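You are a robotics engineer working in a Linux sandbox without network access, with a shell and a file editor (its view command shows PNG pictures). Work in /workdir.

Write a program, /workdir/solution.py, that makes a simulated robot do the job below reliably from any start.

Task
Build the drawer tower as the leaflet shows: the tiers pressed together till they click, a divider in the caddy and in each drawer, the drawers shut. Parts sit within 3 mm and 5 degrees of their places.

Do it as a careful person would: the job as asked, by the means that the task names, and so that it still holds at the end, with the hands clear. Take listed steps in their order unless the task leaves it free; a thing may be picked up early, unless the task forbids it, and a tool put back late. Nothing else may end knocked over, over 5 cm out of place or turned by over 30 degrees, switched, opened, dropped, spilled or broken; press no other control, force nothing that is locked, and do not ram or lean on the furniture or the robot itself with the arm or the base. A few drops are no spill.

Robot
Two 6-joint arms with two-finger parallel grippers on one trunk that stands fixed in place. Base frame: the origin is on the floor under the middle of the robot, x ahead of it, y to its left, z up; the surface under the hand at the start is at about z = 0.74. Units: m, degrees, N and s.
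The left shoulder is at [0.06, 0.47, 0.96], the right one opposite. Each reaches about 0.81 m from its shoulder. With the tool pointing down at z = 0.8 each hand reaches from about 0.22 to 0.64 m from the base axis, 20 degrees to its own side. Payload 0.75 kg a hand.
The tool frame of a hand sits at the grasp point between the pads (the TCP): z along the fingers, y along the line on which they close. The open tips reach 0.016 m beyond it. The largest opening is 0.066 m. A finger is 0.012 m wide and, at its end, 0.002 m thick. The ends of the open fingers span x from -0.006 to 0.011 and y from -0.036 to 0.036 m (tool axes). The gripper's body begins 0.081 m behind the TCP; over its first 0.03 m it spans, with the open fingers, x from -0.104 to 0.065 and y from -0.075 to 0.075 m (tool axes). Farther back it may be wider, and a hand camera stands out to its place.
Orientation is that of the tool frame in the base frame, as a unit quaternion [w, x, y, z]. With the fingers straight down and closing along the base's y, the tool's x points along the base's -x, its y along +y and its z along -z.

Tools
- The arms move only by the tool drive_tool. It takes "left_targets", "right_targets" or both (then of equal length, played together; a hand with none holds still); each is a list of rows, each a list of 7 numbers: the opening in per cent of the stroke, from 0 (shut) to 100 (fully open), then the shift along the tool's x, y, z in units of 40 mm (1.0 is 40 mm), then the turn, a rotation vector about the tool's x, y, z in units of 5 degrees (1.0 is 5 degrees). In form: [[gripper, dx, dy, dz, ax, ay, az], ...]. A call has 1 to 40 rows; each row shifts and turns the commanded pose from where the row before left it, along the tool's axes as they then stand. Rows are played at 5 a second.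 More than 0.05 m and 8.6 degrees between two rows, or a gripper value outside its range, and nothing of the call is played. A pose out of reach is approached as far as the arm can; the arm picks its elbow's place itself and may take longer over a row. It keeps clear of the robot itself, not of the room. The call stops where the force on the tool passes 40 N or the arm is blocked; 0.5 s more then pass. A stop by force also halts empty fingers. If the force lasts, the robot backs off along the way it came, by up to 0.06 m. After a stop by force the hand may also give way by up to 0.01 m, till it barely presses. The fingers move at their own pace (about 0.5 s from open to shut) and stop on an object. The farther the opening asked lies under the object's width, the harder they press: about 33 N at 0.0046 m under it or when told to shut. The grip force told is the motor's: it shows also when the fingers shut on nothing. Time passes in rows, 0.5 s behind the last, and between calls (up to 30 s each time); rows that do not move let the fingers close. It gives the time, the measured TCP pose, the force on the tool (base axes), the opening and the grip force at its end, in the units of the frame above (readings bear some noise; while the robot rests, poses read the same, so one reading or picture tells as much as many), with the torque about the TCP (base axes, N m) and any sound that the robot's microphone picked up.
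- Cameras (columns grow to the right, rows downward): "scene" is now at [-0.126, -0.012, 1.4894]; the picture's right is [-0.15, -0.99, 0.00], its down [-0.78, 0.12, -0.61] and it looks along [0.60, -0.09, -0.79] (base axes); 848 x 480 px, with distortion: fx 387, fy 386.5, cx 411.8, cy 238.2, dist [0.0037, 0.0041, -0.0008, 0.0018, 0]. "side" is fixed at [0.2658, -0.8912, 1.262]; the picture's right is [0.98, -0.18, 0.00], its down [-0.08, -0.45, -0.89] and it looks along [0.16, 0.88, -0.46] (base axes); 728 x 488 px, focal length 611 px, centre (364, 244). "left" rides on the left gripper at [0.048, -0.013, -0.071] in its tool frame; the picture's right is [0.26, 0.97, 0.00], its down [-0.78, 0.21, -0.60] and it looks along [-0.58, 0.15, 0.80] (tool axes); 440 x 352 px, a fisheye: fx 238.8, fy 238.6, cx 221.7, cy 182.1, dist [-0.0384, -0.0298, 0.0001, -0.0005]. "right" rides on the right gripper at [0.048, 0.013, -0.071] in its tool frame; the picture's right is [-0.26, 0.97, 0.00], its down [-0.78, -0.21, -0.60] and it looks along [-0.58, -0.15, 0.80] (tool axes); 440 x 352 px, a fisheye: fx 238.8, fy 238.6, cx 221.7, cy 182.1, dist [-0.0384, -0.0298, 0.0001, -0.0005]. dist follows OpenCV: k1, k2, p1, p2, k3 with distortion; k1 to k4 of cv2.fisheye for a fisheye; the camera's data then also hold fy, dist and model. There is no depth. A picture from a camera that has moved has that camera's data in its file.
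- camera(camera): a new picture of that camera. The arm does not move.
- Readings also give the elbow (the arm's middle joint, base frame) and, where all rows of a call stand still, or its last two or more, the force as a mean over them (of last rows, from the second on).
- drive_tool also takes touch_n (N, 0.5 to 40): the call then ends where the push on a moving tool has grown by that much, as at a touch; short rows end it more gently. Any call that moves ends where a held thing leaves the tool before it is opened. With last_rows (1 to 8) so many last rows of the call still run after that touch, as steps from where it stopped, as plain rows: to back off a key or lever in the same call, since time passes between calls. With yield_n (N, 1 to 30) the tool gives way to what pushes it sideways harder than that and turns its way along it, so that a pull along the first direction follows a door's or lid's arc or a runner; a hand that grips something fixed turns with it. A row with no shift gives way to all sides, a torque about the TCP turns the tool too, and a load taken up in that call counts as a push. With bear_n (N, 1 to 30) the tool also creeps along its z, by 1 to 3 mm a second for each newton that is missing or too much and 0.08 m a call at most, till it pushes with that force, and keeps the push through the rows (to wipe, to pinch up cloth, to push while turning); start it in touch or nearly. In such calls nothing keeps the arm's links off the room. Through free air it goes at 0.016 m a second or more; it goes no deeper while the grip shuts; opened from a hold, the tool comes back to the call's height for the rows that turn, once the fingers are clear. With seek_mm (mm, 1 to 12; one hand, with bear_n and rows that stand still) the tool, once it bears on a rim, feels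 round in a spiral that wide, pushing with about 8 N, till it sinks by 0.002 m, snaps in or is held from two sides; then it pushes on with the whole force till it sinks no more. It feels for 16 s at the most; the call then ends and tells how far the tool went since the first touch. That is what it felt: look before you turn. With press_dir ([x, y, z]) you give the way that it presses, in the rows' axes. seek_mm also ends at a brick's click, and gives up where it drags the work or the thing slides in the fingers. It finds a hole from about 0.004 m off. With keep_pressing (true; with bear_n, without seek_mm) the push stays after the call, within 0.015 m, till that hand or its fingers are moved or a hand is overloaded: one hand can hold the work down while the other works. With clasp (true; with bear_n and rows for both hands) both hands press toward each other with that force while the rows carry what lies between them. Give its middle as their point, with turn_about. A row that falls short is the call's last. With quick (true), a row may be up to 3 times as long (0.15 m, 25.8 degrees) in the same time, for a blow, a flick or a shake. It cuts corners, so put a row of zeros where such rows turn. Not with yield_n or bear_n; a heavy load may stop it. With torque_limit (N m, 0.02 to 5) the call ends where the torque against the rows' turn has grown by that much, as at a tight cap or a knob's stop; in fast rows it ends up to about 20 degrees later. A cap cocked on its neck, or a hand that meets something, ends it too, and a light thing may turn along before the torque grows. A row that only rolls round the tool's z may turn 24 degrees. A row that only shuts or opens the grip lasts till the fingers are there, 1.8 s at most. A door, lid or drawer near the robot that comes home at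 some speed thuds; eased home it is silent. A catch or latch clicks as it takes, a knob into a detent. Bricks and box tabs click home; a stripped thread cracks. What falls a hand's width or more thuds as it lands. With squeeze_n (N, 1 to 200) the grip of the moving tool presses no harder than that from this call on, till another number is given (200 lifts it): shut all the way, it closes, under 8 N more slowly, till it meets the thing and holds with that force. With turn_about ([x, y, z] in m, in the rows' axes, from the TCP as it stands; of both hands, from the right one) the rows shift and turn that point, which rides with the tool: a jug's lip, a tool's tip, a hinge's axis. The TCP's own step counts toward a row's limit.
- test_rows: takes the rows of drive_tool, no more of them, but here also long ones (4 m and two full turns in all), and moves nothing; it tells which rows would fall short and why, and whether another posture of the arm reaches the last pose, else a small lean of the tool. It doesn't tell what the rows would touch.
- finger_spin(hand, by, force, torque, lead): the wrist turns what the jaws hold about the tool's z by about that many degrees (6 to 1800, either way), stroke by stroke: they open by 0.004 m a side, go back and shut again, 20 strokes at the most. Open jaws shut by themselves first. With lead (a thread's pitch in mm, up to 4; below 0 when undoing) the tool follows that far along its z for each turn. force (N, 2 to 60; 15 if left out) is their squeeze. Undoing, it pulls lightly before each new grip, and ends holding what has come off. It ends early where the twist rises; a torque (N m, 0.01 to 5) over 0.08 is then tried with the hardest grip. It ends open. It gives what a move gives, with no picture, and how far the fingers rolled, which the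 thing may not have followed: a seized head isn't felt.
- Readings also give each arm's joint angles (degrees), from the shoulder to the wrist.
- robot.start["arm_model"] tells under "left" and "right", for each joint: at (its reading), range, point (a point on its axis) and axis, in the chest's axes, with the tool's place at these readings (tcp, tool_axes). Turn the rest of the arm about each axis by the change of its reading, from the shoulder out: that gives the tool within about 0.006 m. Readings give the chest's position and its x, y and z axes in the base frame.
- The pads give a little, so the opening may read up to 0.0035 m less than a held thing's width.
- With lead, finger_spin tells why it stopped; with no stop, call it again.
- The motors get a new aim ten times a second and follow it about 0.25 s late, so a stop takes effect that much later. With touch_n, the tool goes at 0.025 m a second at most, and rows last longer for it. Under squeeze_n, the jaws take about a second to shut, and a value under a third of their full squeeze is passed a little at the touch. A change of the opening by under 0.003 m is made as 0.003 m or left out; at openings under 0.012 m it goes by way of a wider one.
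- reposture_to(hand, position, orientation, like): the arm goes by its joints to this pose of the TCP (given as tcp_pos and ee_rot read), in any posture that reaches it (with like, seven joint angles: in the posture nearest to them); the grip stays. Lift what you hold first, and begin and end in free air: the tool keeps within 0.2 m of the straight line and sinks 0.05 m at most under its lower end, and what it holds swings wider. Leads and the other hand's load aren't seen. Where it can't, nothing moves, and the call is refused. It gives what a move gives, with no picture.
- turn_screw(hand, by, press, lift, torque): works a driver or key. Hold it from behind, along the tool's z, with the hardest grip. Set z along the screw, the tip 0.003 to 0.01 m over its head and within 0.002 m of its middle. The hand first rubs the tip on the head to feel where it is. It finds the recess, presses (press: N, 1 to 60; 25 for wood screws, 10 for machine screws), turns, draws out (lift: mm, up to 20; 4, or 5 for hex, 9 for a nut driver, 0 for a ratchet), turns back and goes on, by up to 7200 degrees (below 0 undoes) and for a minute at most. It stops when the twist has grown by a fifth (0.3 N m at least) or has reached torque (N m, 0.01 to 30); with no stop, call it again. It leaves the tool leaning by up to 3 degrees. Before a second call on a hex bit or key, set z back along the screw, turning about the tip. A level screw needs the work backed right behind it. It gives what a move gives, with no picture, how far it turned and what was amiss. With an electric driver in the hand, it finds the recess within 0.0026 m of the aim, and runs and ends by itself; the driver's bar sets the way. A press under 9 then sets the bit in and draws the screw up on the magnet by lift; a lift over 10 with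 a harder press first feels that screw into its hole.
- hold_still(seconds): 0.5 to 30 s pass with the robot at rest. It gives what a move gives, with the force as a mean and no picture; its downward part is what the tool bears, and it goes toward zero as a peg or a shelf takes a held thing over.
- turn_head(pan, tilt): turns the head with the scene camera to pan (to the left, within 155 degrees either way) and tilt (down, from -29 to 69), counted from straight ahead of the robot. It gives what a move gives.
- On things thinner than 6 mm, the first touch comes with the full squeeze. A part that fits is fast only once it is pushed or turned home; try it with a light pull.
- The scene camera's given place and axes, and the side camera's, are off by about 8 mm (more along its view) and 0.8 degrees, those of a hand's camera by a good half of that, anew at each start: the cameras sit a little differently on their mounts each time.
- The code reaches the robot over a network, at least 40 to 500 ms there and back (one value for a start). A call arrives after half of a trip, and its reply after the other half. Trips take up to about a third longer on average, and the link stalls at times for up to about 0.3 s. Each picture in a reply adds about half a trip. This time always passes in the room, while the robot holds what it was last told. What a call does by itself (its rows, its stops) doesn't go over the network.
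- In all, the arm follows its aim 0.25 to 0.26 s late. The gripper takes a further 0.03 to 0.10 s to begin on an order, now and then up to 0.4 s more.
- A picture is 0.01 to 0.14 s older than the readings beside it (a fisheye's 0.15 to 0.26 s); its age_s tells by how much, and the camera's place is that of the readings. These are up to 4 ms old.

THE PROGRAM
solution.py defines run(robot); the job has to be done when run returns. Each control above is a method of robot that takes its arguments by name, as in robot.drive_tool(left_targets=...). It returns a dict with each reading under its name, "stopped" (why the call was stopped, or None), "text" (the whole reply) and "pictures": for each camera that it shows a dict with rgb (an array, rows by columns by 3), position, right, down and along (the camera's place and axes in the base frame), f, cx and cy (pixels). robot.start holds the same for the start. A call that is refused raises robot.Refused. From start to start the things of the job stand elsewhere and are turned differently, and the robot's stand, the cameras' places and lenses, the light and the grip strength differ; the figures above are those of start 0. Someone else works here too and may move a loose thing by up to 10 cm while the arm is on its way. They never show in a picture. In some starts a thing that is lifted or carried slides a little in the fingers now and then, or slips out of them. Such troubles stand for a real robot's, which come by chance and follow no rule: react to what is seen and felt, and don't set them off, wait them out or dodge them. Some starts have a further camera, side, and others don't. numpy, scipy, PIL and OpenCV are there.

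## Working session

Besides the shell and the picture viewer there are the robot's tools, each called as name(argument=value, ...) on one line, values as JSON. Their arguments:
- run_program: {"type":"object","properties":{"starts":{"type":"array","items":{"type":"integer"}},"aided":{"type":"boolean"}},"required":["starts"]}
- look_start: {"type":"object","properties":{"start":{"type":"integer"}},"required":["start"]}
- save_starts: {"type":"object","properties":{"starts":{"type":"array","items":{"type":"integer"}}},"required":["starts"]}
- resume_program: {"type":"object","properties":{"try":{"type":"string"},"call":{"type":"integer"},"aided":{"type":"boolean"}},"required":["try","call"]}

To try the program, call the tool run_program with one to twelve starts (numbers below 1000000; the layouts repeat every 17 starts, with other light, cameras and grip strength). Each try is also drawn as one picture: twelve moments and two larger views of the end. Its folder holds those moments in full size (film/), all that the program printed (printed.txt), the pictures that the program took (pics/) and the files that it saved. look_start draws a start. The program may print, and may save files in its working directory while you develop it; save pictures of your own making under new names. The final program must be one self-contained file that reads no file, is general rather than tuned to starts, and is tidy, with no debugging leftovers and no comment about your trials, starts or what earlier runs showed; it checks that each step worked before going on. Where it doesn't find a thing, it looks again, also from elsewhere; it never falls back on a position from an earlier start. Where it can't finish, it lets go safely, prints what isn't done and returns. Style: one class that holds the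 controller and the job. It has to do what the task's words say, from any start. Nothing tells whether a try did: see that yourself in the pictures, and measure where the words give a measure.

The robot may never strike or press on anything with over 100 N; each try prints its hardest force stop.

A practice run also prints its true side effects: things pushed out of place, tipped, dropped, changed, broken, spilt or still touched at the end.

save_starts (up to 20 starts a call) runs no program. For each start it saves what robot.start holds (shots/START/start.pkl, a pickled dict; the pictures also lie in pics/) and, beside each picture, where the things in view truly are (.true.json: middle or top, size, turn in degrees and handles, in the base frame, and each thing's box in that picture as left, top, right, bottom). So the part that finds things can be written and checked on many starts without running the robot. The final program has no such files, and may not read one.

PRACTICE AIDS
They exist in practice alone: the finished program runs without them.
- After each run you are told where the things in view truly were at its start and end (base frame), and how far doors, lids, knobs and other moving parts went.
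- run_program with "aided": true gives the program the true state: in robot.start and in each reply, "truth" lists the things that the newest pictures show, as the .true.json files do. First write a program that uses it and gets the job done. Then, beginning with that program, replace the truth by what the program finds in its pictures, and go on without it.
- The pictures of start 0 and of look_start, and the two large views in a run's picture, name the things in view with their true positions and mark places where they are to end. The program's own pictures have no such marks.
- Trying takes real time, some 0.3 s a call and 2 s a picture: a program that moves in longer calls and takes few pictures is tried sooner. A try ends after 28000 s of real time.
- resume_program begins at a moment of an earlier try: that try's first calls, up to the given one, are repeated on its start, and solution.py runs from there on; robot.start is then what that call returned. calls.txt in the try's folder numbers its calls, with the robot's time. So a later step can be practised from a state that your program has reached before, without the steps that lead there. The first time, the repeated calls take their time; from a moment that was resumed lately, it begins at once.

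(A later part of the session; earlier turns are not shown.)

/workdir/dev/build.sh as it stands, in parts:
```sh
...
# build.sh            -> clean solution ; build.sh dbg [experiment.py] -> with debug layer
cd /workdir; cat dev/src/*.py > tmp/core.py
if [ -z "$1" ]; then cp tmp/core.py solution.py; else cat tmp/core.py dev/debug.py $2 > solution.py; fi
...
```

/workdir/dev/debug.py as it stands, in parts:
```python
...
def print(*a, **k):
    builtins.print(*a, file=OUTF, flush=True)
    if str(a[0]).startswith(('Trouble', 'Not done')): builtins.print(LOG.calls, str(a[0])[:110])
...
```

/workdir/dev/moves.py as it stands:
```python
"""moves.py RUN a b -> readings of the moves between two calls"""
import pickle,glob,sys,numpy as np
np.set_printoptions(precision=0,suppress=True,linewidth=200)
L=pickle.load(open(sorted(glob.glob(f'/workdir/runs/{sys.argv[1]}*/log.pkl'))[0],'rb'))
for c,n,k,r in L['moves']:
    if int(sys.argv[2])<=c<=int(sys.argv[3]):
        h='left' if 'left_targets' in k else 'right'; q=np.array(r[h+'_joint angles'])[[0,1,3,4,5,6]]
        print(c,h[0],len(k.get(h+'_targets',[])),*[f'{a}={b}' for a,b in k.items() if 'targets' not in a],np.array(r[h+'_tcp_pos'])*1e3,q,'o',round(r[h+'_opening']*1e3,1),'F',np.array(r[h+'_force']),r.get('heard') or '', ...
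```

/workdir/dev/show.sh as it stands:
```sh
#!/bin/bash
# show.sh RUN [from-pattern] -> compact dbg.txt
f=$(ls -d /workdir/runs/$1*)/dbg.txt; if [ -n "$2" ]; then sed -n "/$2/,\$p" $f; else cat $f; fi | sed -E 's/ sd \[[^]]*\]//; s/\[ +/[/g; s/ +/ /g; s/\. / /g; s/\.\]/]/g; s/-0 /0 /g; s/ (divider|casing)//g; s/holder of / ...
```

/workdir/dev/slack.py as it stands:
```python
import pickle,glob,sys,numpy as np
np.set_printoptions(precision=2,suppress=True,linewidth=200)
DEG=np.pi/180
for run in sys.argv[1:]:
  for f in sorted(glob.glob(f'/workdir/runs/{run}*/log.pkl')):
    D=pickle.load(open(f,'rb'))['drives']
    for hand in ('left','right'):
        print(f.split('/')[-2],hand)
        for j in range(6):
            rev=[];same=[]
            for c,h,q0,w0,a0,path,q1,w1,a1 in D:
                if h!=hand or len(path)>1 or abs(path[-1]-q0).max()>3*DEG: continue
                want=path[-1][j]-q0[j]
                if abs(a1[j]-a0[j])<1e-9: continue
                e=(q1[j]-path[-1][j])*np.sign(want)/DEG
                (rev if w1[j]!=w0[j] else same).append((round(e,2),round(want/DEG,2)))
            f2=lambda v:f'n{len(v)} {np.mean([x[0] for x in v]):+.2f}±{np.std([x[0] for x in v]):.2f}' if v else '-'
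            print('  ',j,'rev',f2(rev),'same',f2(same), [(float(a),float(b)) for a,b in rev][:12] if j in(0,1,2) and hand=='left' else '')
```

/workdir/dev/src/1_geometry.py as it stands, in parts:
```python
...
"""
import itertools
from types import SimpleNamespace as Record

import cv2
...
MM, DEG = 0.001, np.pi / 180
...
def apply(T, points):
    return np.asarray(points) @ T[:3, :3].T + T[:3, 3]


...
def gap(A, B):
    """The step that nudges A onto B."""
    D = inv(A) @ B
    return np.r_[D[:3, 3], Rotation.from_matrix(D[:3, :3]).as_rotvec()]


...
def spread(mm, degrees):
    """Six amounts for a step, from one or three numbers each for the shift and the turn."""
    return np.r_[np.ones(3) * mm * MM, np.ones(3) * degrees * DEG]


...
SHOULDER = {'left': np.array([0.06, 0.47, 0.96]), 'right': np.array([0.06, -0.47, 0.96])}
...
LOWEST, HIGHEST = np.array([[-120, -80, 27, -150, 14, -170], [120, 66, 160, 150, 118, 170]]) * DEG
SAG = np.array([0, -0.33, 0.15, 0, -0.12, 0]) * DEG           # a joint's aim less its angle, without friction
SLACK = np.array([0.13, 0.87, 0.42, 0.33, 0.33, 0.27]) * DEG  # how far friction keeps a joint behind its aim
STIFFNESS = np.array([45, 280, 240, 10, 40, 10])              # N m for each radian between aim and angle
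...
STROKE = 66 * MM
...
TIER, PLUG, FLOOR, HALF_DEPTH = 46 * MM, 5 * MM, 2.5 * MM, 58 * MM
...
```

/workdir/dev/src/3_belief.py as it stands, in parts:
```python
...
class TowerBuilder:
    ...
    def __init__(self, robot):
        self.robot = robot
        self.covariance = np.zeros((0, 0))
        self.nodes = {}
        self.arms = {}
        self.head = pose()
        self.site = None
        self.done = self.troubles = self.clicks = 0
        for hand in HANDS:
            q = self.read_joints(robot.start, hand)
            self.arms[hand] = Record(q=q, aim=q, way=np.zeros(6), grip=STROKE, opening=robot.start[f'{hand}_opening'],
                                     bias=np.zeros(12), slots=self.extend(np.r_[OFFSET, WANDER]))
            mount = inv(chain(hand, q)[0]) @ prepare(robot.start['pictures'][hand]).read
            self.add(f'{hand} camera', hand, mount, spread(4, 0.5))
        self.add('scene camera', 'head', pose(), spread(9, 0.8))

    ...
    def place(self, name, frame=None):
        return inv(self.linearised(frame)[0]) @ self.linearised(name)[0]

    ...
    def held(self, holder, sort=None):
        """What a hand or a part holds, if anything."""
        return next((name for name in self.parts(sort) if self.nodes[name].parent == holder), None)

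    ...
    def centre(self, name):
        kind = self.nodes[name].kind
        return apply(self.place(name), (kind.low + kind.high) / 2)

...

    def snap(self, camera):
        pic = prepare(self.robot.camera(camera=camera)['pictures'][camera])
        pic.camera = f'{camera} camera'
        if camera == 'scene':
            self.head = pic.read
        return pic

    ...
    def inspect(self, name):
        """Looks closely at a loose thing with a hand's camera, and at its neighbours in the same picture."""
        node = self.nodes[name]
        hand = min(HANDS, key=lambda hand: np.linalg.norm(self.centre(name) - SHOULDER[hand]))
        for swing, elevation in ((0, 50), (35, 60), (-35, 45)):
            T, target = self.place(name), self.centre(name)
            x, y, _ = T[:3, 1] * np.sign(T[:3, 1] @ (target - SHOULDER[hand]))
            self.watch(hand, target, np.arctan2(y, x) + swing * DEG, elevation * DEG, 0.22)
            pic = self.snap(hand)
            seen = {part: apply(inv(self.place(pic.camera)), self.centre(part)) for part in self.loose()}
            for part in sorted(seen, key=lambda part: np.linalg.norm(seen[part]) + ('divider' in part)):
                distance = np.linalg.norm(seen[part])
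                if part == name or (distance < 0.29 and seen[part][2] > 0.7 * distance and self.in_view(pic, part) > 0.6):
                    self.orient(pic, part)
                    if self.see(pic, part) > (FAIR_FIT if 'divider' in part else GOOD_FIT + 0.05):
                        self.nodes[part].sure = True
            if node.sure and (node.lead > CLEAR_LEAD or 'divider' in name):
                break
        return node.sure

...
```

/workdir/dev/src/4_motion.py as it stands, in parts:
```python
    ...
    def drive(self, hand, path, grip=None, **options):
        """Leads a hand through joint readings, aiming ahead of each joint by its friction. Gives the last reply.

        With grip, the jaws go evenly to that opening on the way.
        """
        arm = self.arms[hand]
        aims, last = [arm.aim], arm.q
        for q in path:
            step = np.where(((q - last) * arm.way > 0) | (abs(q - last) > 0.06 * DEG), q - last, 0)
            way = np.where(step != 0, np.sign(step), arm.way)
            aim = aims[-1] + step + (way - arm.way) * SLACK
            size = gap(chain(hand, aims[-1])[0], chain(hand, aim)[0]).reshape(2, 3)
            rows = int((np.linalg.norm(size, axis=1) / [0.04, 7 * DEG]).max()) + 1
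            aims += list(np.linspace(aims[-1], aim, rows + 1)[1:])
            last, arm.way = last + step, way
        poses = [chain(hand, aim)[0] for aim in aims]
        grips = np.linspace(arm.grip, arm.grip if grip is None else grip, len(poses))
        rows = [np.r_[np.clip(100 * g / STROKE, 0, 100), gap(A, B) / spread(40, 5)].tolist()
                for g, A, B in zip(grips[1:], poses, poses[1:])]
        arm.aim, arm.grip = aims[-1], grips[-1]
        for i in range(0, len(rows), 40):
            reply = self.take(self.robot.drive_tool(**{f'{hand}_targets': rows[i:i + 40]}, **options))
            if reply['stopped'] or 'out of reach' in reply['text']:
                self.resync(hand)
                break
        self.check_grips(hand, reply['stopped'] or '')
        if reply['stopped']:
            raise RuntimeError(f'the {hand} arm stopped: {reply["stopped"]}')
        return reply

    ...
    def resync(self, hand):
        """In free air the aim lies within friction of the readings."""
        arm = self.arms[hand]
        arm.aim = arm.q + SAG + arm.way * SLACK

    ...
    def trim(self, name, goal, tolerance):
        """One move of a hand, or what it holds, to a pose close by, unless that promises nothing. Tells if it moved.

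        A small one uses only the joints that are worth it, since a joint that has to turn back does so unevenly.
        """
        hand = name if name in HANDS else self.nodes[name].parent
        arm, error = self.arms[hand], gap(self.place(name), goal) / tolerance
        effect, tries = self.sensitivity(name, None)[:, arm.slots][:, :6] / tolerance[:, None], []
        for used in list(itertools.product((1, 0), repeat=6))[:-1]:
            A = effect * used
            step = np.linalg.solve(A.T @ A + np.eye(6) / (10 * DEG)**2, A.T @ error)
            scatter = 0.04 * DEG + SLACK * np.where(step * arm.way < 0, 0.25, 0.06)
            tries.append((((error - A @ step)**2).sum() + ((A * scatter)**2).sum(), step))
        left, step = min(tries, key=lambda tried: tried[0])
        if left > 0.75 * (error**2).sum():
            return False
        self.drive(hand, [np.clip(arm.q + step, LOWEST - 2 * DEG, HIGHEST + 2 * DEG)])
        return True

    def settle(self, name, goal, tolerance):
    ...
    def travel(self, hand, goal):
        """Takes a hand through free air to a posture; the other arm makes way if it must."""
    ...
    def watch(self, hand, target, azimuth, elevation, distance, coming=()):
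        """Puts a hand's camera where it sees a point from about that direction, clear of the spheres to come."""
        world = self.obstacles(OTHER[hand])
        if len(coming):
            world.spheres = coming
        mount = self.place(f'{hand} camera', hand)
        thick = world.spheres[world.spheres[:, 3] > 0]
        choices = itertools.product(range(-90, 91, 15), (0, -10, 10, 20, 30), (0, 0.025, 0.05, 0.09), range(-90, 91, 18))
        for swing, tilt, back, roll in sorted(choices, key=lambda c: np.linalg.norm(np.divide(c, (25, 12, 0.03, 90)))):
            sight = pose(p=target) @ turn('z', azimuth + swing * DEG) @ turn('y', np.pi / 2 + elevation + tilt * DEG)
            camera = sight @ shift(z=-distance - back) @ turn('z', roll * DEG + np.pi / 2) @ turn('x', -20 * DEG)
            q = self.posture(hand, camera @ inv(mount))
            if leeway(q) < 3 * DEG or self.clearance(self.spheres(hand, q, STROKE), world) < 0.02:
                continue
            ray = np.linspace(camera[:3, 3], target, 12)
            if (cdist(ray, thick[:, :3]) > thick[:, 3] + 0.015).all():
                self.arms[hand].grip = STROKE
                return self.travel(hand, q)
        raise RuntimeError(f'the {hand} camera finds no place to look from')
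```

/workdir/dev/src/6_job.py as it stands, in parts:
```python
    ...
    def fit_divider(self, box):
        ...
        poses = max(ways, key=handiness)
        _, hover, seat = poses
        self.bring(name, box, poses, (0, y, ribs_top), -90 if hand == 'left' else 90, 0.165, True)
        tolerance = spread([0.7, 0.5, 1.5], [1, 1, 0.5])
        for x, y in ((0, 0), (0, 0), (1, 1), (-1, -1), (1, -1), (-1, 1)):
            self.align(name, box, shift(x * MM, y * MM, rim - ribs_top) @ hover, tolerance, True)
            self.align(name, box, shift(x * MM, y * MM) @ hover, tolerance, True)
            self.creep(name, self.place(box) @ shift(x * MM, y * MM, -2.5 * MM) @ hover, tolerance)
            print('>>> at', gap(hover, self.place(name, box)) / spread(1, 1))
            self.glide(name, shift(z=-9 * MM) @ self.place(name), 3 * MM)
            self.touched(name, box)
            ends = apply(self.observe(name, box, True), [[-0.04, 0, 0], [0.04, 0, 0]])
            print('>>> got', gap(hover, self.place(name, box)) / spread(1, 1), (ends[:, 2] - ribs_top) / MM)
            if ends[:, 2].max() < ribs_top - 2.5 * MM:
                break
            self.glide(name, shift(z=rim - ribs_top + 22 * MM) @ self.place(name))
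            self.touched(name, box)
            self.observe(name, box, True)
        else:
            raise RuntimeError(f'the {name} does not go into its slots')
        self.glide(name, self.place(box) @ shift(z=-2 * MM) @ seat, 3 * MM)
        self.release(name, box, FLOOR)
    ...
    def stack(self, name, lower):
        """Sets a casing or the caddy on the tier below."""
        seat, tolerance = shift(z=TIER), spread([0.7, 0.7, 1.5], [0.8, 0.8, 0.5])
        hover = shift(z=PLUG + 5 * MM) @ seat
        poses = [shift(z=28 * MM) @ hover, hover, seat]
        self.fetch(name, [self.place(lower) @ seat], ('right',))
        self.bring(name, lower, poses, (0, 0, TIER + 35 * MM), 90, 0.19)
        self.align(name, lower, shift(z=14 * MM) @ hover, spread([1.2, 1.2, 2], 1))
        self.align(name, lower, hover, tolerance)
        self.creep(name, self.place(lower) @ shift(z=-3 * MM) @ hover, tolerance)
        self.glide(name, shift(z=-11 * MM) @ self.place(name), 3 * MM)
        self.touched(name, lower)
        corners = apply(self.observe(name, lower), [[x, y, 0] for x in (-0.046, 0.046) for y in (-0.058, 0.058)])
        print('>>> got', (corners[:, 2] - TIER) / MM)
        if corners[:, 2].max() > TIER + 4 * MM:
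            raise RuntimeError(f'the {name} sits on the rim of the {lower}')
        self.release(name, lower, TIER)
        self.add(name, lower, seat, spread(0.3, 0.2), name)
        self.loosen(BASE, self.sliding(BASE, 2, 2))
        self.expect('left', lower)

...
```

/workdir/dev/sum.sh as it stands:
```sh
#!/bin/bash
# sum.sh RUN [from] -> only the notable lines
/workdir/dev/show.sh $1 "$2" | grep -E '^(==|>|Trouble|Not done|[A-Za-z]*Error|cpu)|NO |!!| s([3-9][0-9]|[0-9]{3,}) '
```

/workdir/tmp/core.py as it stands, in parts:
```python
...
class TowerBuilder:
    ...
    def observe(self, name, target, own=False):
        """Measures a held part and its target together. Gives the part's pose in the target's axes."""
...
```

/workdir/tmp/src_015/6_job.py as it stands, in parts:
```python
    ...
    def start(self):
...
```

```bash
cd /workdir && python - <<'E'
def sub(p,*pairs):
    p='dev/src/'+p; s=open(p).read()
    for a,b in pairs:
        assert a in s,(p,a); s=s.replace(a,b)
    open(p,'w').write(s)
sub('1_geometry.py',("import itertools\n","import itertools\nimport time\n"),
 ("SLACK = np.array([0.13, 0.87, 0.42, 0.33, 0.33, 0.27]) * DEG  #","SLACK = np.array([0.08, 0.72, 0.28, 0.21, 0.19, 0.18]) * DEG  #"))
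sub('3_belief.py',("way=np.zeros(6), grip=STROKE, opening=robot.start[f'{hand}_opening'],\n                                     bias=","way=np.zeros(6), slack=SLACK, grip=STROKE,\n                                     opening=robot.start[f'{hand}_opening'], bias="),
 ("    def snap(self, camera):\n","    def snap(self, camera):\n        time.sleep(0.25)  # a picture is up to that much older than its readings\n"),
 ("key=lambda hand: np.linalg.norm(self.centre(name) - SHOULDER[hand]))","key=lambda hand: np.linalg.norm(self.centre(name) - SHOULDER[hand]) + 0.25 * bool(self.held(hand)))"))
sub('4_motion.py',("(way - arm.way) * SLACK","(way - arm.way) * arm.slack"),
 ("arm.q + SAG + arm.way * SLACK","arm.q + SAG + arm.way * arm.slack"),
 ("0.04 * DEG + SLACK * np.where(step * arm.way < 0, 0.25, 0.06)","np.where(step * arm.way < 0, 0.08 * DEG + 0.25 * arm.slack, 0.07 * DEG)"),
 ('''        self.drive(hand, [np.clip(arm.q + step, LOWEST - 2 * DEG, HIGHEST + 2 * DEG)])
        return True
''','''        q, way = np.clip(arm.q + step, LOWEST - 2 * DEG, HIGHEST + 2 * DEG), arm.way
        self.drive(hand, [q])
        overshoot = np.clip((arm.q - q) * arm.way + 0.05 * DEG, -0.4 * DEG, 0.4 * DEG) * (arm.way != way)
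        arm.slack = np.clip(arm.slack - [0.1, 0.25, 0.15, 0.08, 0.08, 0.08] * overshoot, 0.2 * SLACK, 2 * SLACK)
        return True
'''),
 ("since a joint that has to turn back does so unevenly.\n","since a joint that has to turn back does so unevenly.\n        How far it then overshoots teaches its friction.\n"),
 ("                self.arms[hand].grip = STROKE\n                return self.travel(hand, q)","                self.arms[hand].grip = 0 if self.held(hand) else STROKE\n                return self.travel(hand, q)"))
sub('6_job.py',('''        corners = apply(self.observe(name, lower), [[x, y, 0] for x in (-0.046, 0.046) for y in (-0.058, 0.058)])
        print('>>> got', (corners[:, 2] - TIER) / MM)
        if corners[:, 2].max() > TIER + 4 * MM:
''','''        if (abs(gap(seat, self.observe(name, lower))) > spread([3, 3, 4.5], [3.5, 3.5, 3])).any():
'''),("            print('>>> at', gap(hover, self.place(name, box)) / spread(1, 1))\n",""),
("            print('>>> got', gap(hover, self.place(name, box)) / spread(1, 1), (ends[:, 2] - ribs_top) / MM)\n",""))
E
cat > dev/sub.py <<'E'
def sub(p,*pairs):
    p='/workdir/dev/'+(p if p.startswith('debug') else 'src/'+p); s=open(p).read()
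    for a,b in pairs:
        assert a in s,(p,a); s=s.replace(a,b)
    open(p,'w').write(s)
def between(p,a,b,new):
    p='/workdir/dev/src/'+p; s=open(p).read(); i=s.index(a); j=s.index(b,i) if b else len(s)
    open(p,'w').write(s[:i]+new+s[j:])
E
dev/resume.sh 017 204 "for_arms = True
def experiment(b):
    for a in b.arms.values(): a.slack = SLACK
    b.build()"
```

```text
(no output)
```

resume_program(try="017_start2", call=204, aided=true)

```text
start 2: the program ran to its end; ended at 1046 s after 370 calls; force stops 3, the hardest at 40 N; side effects: none; picture: runs/018_start2/film.png
truly, at the start (base frame, m): small cream drawer middle [0.378, 0.095, 0.773], turned -124.0 degrees; low purple divider middle [0.536, 0.103, 0.767], turned -104.0 degrees; small cream drawer middle [0.465, 0.338, 0.773], turned 25.0 degrees; low purple divider middle [0.582, 0.092, 0.767], turned -104.0 degrees; small cream drawer middle [0.613, 0.228, 0.773], turned -102.0 degrees; low purple divider middle [0.629, 0.08, 0.767], turned -104.0 degrees; tall yellow divider middle [0.51, -0.21, 0.776], turned -104.0 degrees; pink casing middle [0.286, -0.363, 0.778], turned -122.0 degrees; teal casing middle [0.326, -0.151, 0.778], turned 170.0 degrees; white brush caddy middle [0.5, -0.425, 0.786], turned -144.0 degrees; grey work board middle [0.46, -0.038, 0.752], turned -104.0 degrees; white casing middle [0.504, -0.049, 0.778], turned -104.0 degrees
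truly, at the end (base frame, m): small cream drawer middle [0.391, 0.045, 0.781], turned 161.0 degrees; low purple divider middle [0.387, 0.033, 0.778], turned -19.0 degrees; small cream drawer middle [0.382, 0.018, 0.873], turned 160.0 degrees; low purple divider middle [0.376, -0.001, 0.825], turned -19.0 degrees; small cream drawer middle [0.38, 0.012, 0.827], turned 161.0 degrees; low purple divider middle [0.614, 0.093, 0.767], turned -102.0 degrees; tall yellow divider middle [0.505, -0.201, 0.776], turned -102.0 degrees; pink casing middle [0.375, 0.0, 0.825], turned 161.0 degrees; teal casing middle [0.375, 0.0, 0.871], turned 160.0 degrees; white brush caddy middle [0.503, -0.416, 0.786], turned -142.0 degrees; grey work board middle [0.449, -0.03, 0.752], turned -102.0 degrees; white casing middle [0.375, 0.0, 0.778], turned 161.0 degrees; drawer tower leaflet middle [0.831, -0.169, 0.873], turned -121.0 degrees; towel middle [0.902, 0.318, 0.766], its own corners [[0.886, 0.226, 0.743], [0.961, 0.298, 0.743], [0.98, 0.414, 0.743], [0.832, 0.255, 0.773]], 20% lying open
241 Trouble: the pink casing sits on the rim of the white casing.
559 Trouble: the left arm stopped: stopped in row 6 (left hand): the force on the tool passed its limit at 40 N (t
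560 Trouble: the left arm stopped: stopped in row 5 (left hand): the force on the tool passed its limit at 40 N (t
561 Trouble: the left arm stopped: stopped in row 8 (left hand): the force on the tool passed its limit at 40 N (t
562 Trouble: the purple divider 3 has slipped out of the fingers.
574 Trouble: the purple divider 3 is not where it should be.
574 Not done: the divider in the teal casing, the caddy on the teal casing, the divider in the caddy, the last loo
```

```bash
cd /workdir; dev/sum.sh 018 | cut -c1-130 | sed 's/^> //' | head -90; python dev/moves.py 018 553 562 | sed 's/\. / /g;s/\.\]/]/g;s/  */ /g'
```

```text
== add_tier ['pink', 'white']: call 204 t 0
c222 rel [-1.7 4.5 74.8 2.3 0.5 0.3] off [0.6 2 -0.3]
c225 rel [0.6 1.8 70 0.5 -0.6 0.6] off [0.5 1.9 0 ]
c234 rel [-2.5 -0.2 53.6 -0.5 0.4 -0.2] off [-0.2 0.1 0.6]
c237 rel [0.2 -0.2 56.5 -0.2 -0.5 0.2] off [0.1 0.1 0.5]
 c241 p8 f14 left pink: ok 0.73/101 s35 [-0.2 -1.2 1.3 -1.8 0.3 0.1] T [3.2 1.7 0 ] -0.1 2.5/3
c241 rel [-2.5 -3.2 49.3 -2.3 0.4 0.2] off [-1.3 -0.3 0.3]
Trouble: the pink sits on the rim of the white.
c252 rel [3.3 3.5 70.6 2.2 -1.5 0.9] off [0.9 -1.8 2.6]
c254 rel [-0.2 -0.4 68.3 0.5 -0.1 -0.1] off [1 -1.2 1.3]
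c259 rel [0 -1.8 56.5 -1.2 1 0 ] off [0.6 -2 2.5]
c261 rel [-0.1 1.2 55.6 -0.6 1 0 ] off [0.4 -2.2 1.5]
c266 rel [-0.5 -0.1 49.9 -1.3 0.7 0.2] off [-0.1 -0.3 0.9]
 !! 279 ['heard: snap']
>>> press 10.1 15.0 [4.9, 6.1, 21.5] [0.42 0.02 -0.49 -0.78 -0.39 0.59]
== add_drawer ['pink']: call 281 t 506.8
 c283 p19 f33 scene teal: NO 0.09/46 s0 [0 0 0 0 0 0] T [6.6 89.1 -0.5] -0.3 0.1/0
c306 rel [1 -129.6 27.4 -0.3 1.1 -0.8] off [0.6 -1.2 0.1]
c308 rel [0.4 -126.1 2.9 -0.2 0 0.9] off [0.7 -0.8 -0.3]
c315 rel [1 -118.7 2.2 -0.5 -1.9 0.9] off [2.4 -2.4 -2.9]
 c319 p30 f64 right white: ok 0.64/79 0.78/91 s60 [0.3 11.9 0.1 0 0 -0.7] T [2.7 2.6 0.1] -0.4 0.2/0
c319 rel [-1.8 -112.5 8.6 0 -0.1 0.5] off [1.5 -1.2 -1.5]
c325 rel [1.7 -128.2 2.8 -0.2 -0.9 0 ] off [2.2 -2.9 -3.4]
c329 rel [-0.9 -117.6 5.6 1.2 1.4 0.3] off [0.3 -1.8 -1.8]
 c335 p33 f75 right white: ok 0.69/70 0.80/77 s56 [-0.5 11.5 0 0.1 0 -0.3] T [3.1 1 0 ] 0.1 0.2/0
c335 rel [0.2 -113.1 5.1 0.1 0.1 0.5] off [1.4 -1.9 -1.3]
 c341 p34 f79 right white: ok 0.72/77 s81 [0 -0.2 0 0 0 0 ] T [3.1 2.2 0 ] 0.1 0.2/0
c341 rel [1.1 -127.3 1.4 -0.8 -0.7 -0.3] off [2.6 -1.8 -3.8]
c347 rel [-1.3 -119 6.7 0.6 1.5 -0.8] off [0.9 0 -1 ]
c350 rel [-0.9 -120 4.8 0.6 1.6 0.1] off [0.4 0 -0.8]
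c354 rel [1.1 -104.8 3.6 0 0.8 0.9] off [0.6 -0.6 -0.9]
c356 rel [-0.7 -61 2.7 0.1 -0.2 0.1] off [0.3 -0.8 0.1]
c358 rel [-0.5 -21.3 4.4 0.2 -0.9 0.5] off [-1.6 0.8 0.8]
== add_divider ['pink']: call 368 t 648.1
c387 rel [-2.4 1.8 65.7 -0.2 8.3 -0.1] off [-0.3 0.8 1.1]
c394 rel [-0.1 1.7 50.1 0 -0.2 -0.2] off [-0.2 0.6 0.6]
c400 rel [0.3 1.5 34.6 -1.1 -0.7 0.2] off [0.1 0.7 1.1]
c406 rel [0.2 1.5 24.3 -1 -0.7 0.3] off [0 0.7 0.8]
== add_tier ['teal', 'pink']: call 419 t 746.0
c436 rel [-0.8 0.2 77.2 -0.5 -0.4 0.3] off [-1.1 -2.6 0.2]
c440 rel [-0.3 1.1 69.1 1.7 -0.4 0.1] off [-0.5 -0.4 -0.9]
c445 rel [0.5 -0.5 54.9 1 0 0.3] off [-0.6 -1.8 -0.1]
c450 rel [0.2 0.7 46.6 0.8 0 0.4] off [0.1 0.4 -0.4]
 !! 463 ['heard: snap']
>>> press 5.7 15.0 [7.2, 7.9, 21.6] [-0.19 -1.05 -1.12 -0.79 -0.56 0.33]
== add_drawer ['teal']: call 465 t 824.0
c481 rel [1.2 -131.5 26.5 -0.7 -0.3 -0.1] off [1 -2 -0.8]
c484 rel [1.3 -125.8 2.4 0.5 -0.9 0.3] off [1.9 -2.7 -2.1]
c489 rel [1.8 -119 2.2 -0.3 -0.9 0.3] off [2.5 -4.6 -4.1]
c492 rel [0.2 -117.9 4.1 -0.4 -1 0.1] off [2.7 -4.5 -3.2]
 c494 p70 f175 right white: ok 0.69/114 0.80/118 s59 [0.2 11.5 0 -0.1 0 -0.8] T [2.8 1.1 0.2] -0.8 0.1/0
c494 rel [-1.4 -115.1 3 -0.1 0.1 1 ] off [2 -3.7 -3.2]
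c499 rel [-0.8 -126.8 5.1 0.1 0.3 0.2] off [1 -3.5 -2.3]
c502 rel [-1.3 -119 6.2 1 1.9 -0.3] off [0.1 -1.1 -1.4]
 c505 p73 f185 right white: ok 0.59/99 0.80/101 s49 [-1.6 10.3 0 -0.1 0 -0.5] T [2.1 1.6 0.2] -0.3 0.2/0
c505 rel [2.4 -115.3 2.8 -0.5 -1.8 1 ] off [2 -3.8 -3.2]
c511 rel [-1.4 -128.6 4 0.1 0.5 0.2] off [1.1 -4.2 -3.2]
c515 rel [-1.5 -117.8 6.8 1.4 2.8 -0.3] off [0.1 -1.9 -1.7]
c517 rel [0 -116.6 5.3 -0.4 1.1 -0.3] off [-1 -1.2 -0.8]
c521 rel [0.8 -100.7 4.7 -0.3 0.6 0.2] off [-0.9 -1.4 -0.4]
c523 rel [-1 -61.8 2.5 -0.1 0.3 0 ] off [-1.1 -0.5 -0.8]
c525 rel [-0.3 -22 3.2 0.3 -0.8 0.2] off [-1 0.1 -0.2]
== add_divider ['teal']: call 536 t 939.5
 c539 p80 f207 scene white: NO 0.13/109 s0 [0 0 0 0 0 0] 
 c541 p81 f209 right white: NO 0.14/201 0.29/210 s0 [0 0 0 0 0 0] T [5.3 -66.5 0.4] 18.6 0.2/0
 c543 p82 f211 right white: NO 0.19/241 0.16/254 s0 [0 0 0 0 0 0] T [5.3 -66.5 0.4] 18.6 0.2/0
 c545 p83 f213 right white: NO 0.14/276 0.16/283 s0 [0 0 0 0 0 0] T [5.3 -66.5 0.4] 18.6 0.2/0
 c547 p84 f215 scene white: ok 0.13/110 0.59/111 s2314 [4.1 -73.2 0.3 0.3 -0.2 -18.9] 
 !! 559 ['stopped in row 6 (left hand): the force on the tool passed its limit at 40 N (the readings are from after the stop); the
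Trouble: the left arm stopped: stopped in row 6 (left hand): the force on the tool passed its limit at 40 N (the readings are from
 !! 560 ['stopped in row 5 (left hand): the force on the tool passed its limit at 40 N (the readings are from after the stop); the
Trouble: the left arm stopped: stopped in row 5 (left hand): the force on the tool passed its limit at 40 N (the readings are from
 !! 561 ['stopped in row 8 (left hand): the force on the tool passed its limit at 40 N (the readings are from after the stop); the
Trouble: the left arm stopped: stopped in row 8 (left hand): the force on the tool passed its limit at 40 N (the readings are from
 !! 562 ['stopped in row 7 (left hand): the held thing left the tool; the commanded pose is now the measured one']
Trouble: the purple 3 has slipped out of the fingers.
 c564 p88 f221 scene caddy: ok 0.66/44 s193 [0 0 0 0 0 -0] T [-0.3 -5.3 1.9] -1.5 0.4/0
 c566 p89 f222 left white: ok 0.45/146 0.51/161 s37 [14.6 2 -0.6 0.2 -1.6 -0.6] T [13.2 2.6 1.7] -2.2 0.6/0
 c568 p90 f224 left white: ok 0.59/305 0.59/276 s81 [6.9 2.1 0 1.1 -0.7 1.2] T [12.5 2.6 2.3] -2.3 0.7/0
 c574 p93 f229 left purple 3: NO 0.42/40 0.42/40 s0 [0 0 0 0 0 0] T [6.3 3.2 0 ] 0.5 0.1/0
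Trouble: the purple 3 is not where it should be.
Not done: the in the teal, the caddy on the teal, the in the caddy, the last look.
== end: call 574 t 1045.0
cpu 43.673006691 pics 94
554 l 2 [612 89 808] [ 35 58 49 -1 44 -68] o 28.1 F [-16 11 2] 
555 l 3 [618 83 790] [ 35 62 43 -0 46 -69] o 28.1 F [-19 12 3] 
556 l 1 [621 84 788] [ 35 63 42 -1 46 -68] o 28.1 F [-18 12 3] 
557 l 1 [624 83 786] [ 35 64 40 -1 46 -68] o 28.1 F [-19 13 2] 
558 l 1 squeeze_n=12 [624 83 784] [ 35 65 40 -1 46 -68] o 6.7 F [-3 3 3] 
559 l 7 [623 83 785] [ 35 64 40 -1 47 -68] o 6.3 F [ 2 -1 -2] stopped in row 6 (left hand): 
560 l 8 [619 87 785] [ 35 64 41 -1 48 -67] o 6.1 F [ 7 -4 1] stopped in row 5 (left hand): 
561 l 8 [612 93 789] [ 35 64 40 -1 53 -67] o 4.6 F [-0 0 1] stopped in row 8 (left hand): 
562 l 8 [610 95 822] [ 34 61 38 -1 58 -67] o 0.8 F [11 -7 1] stopped in row 7 (left hand): 
```

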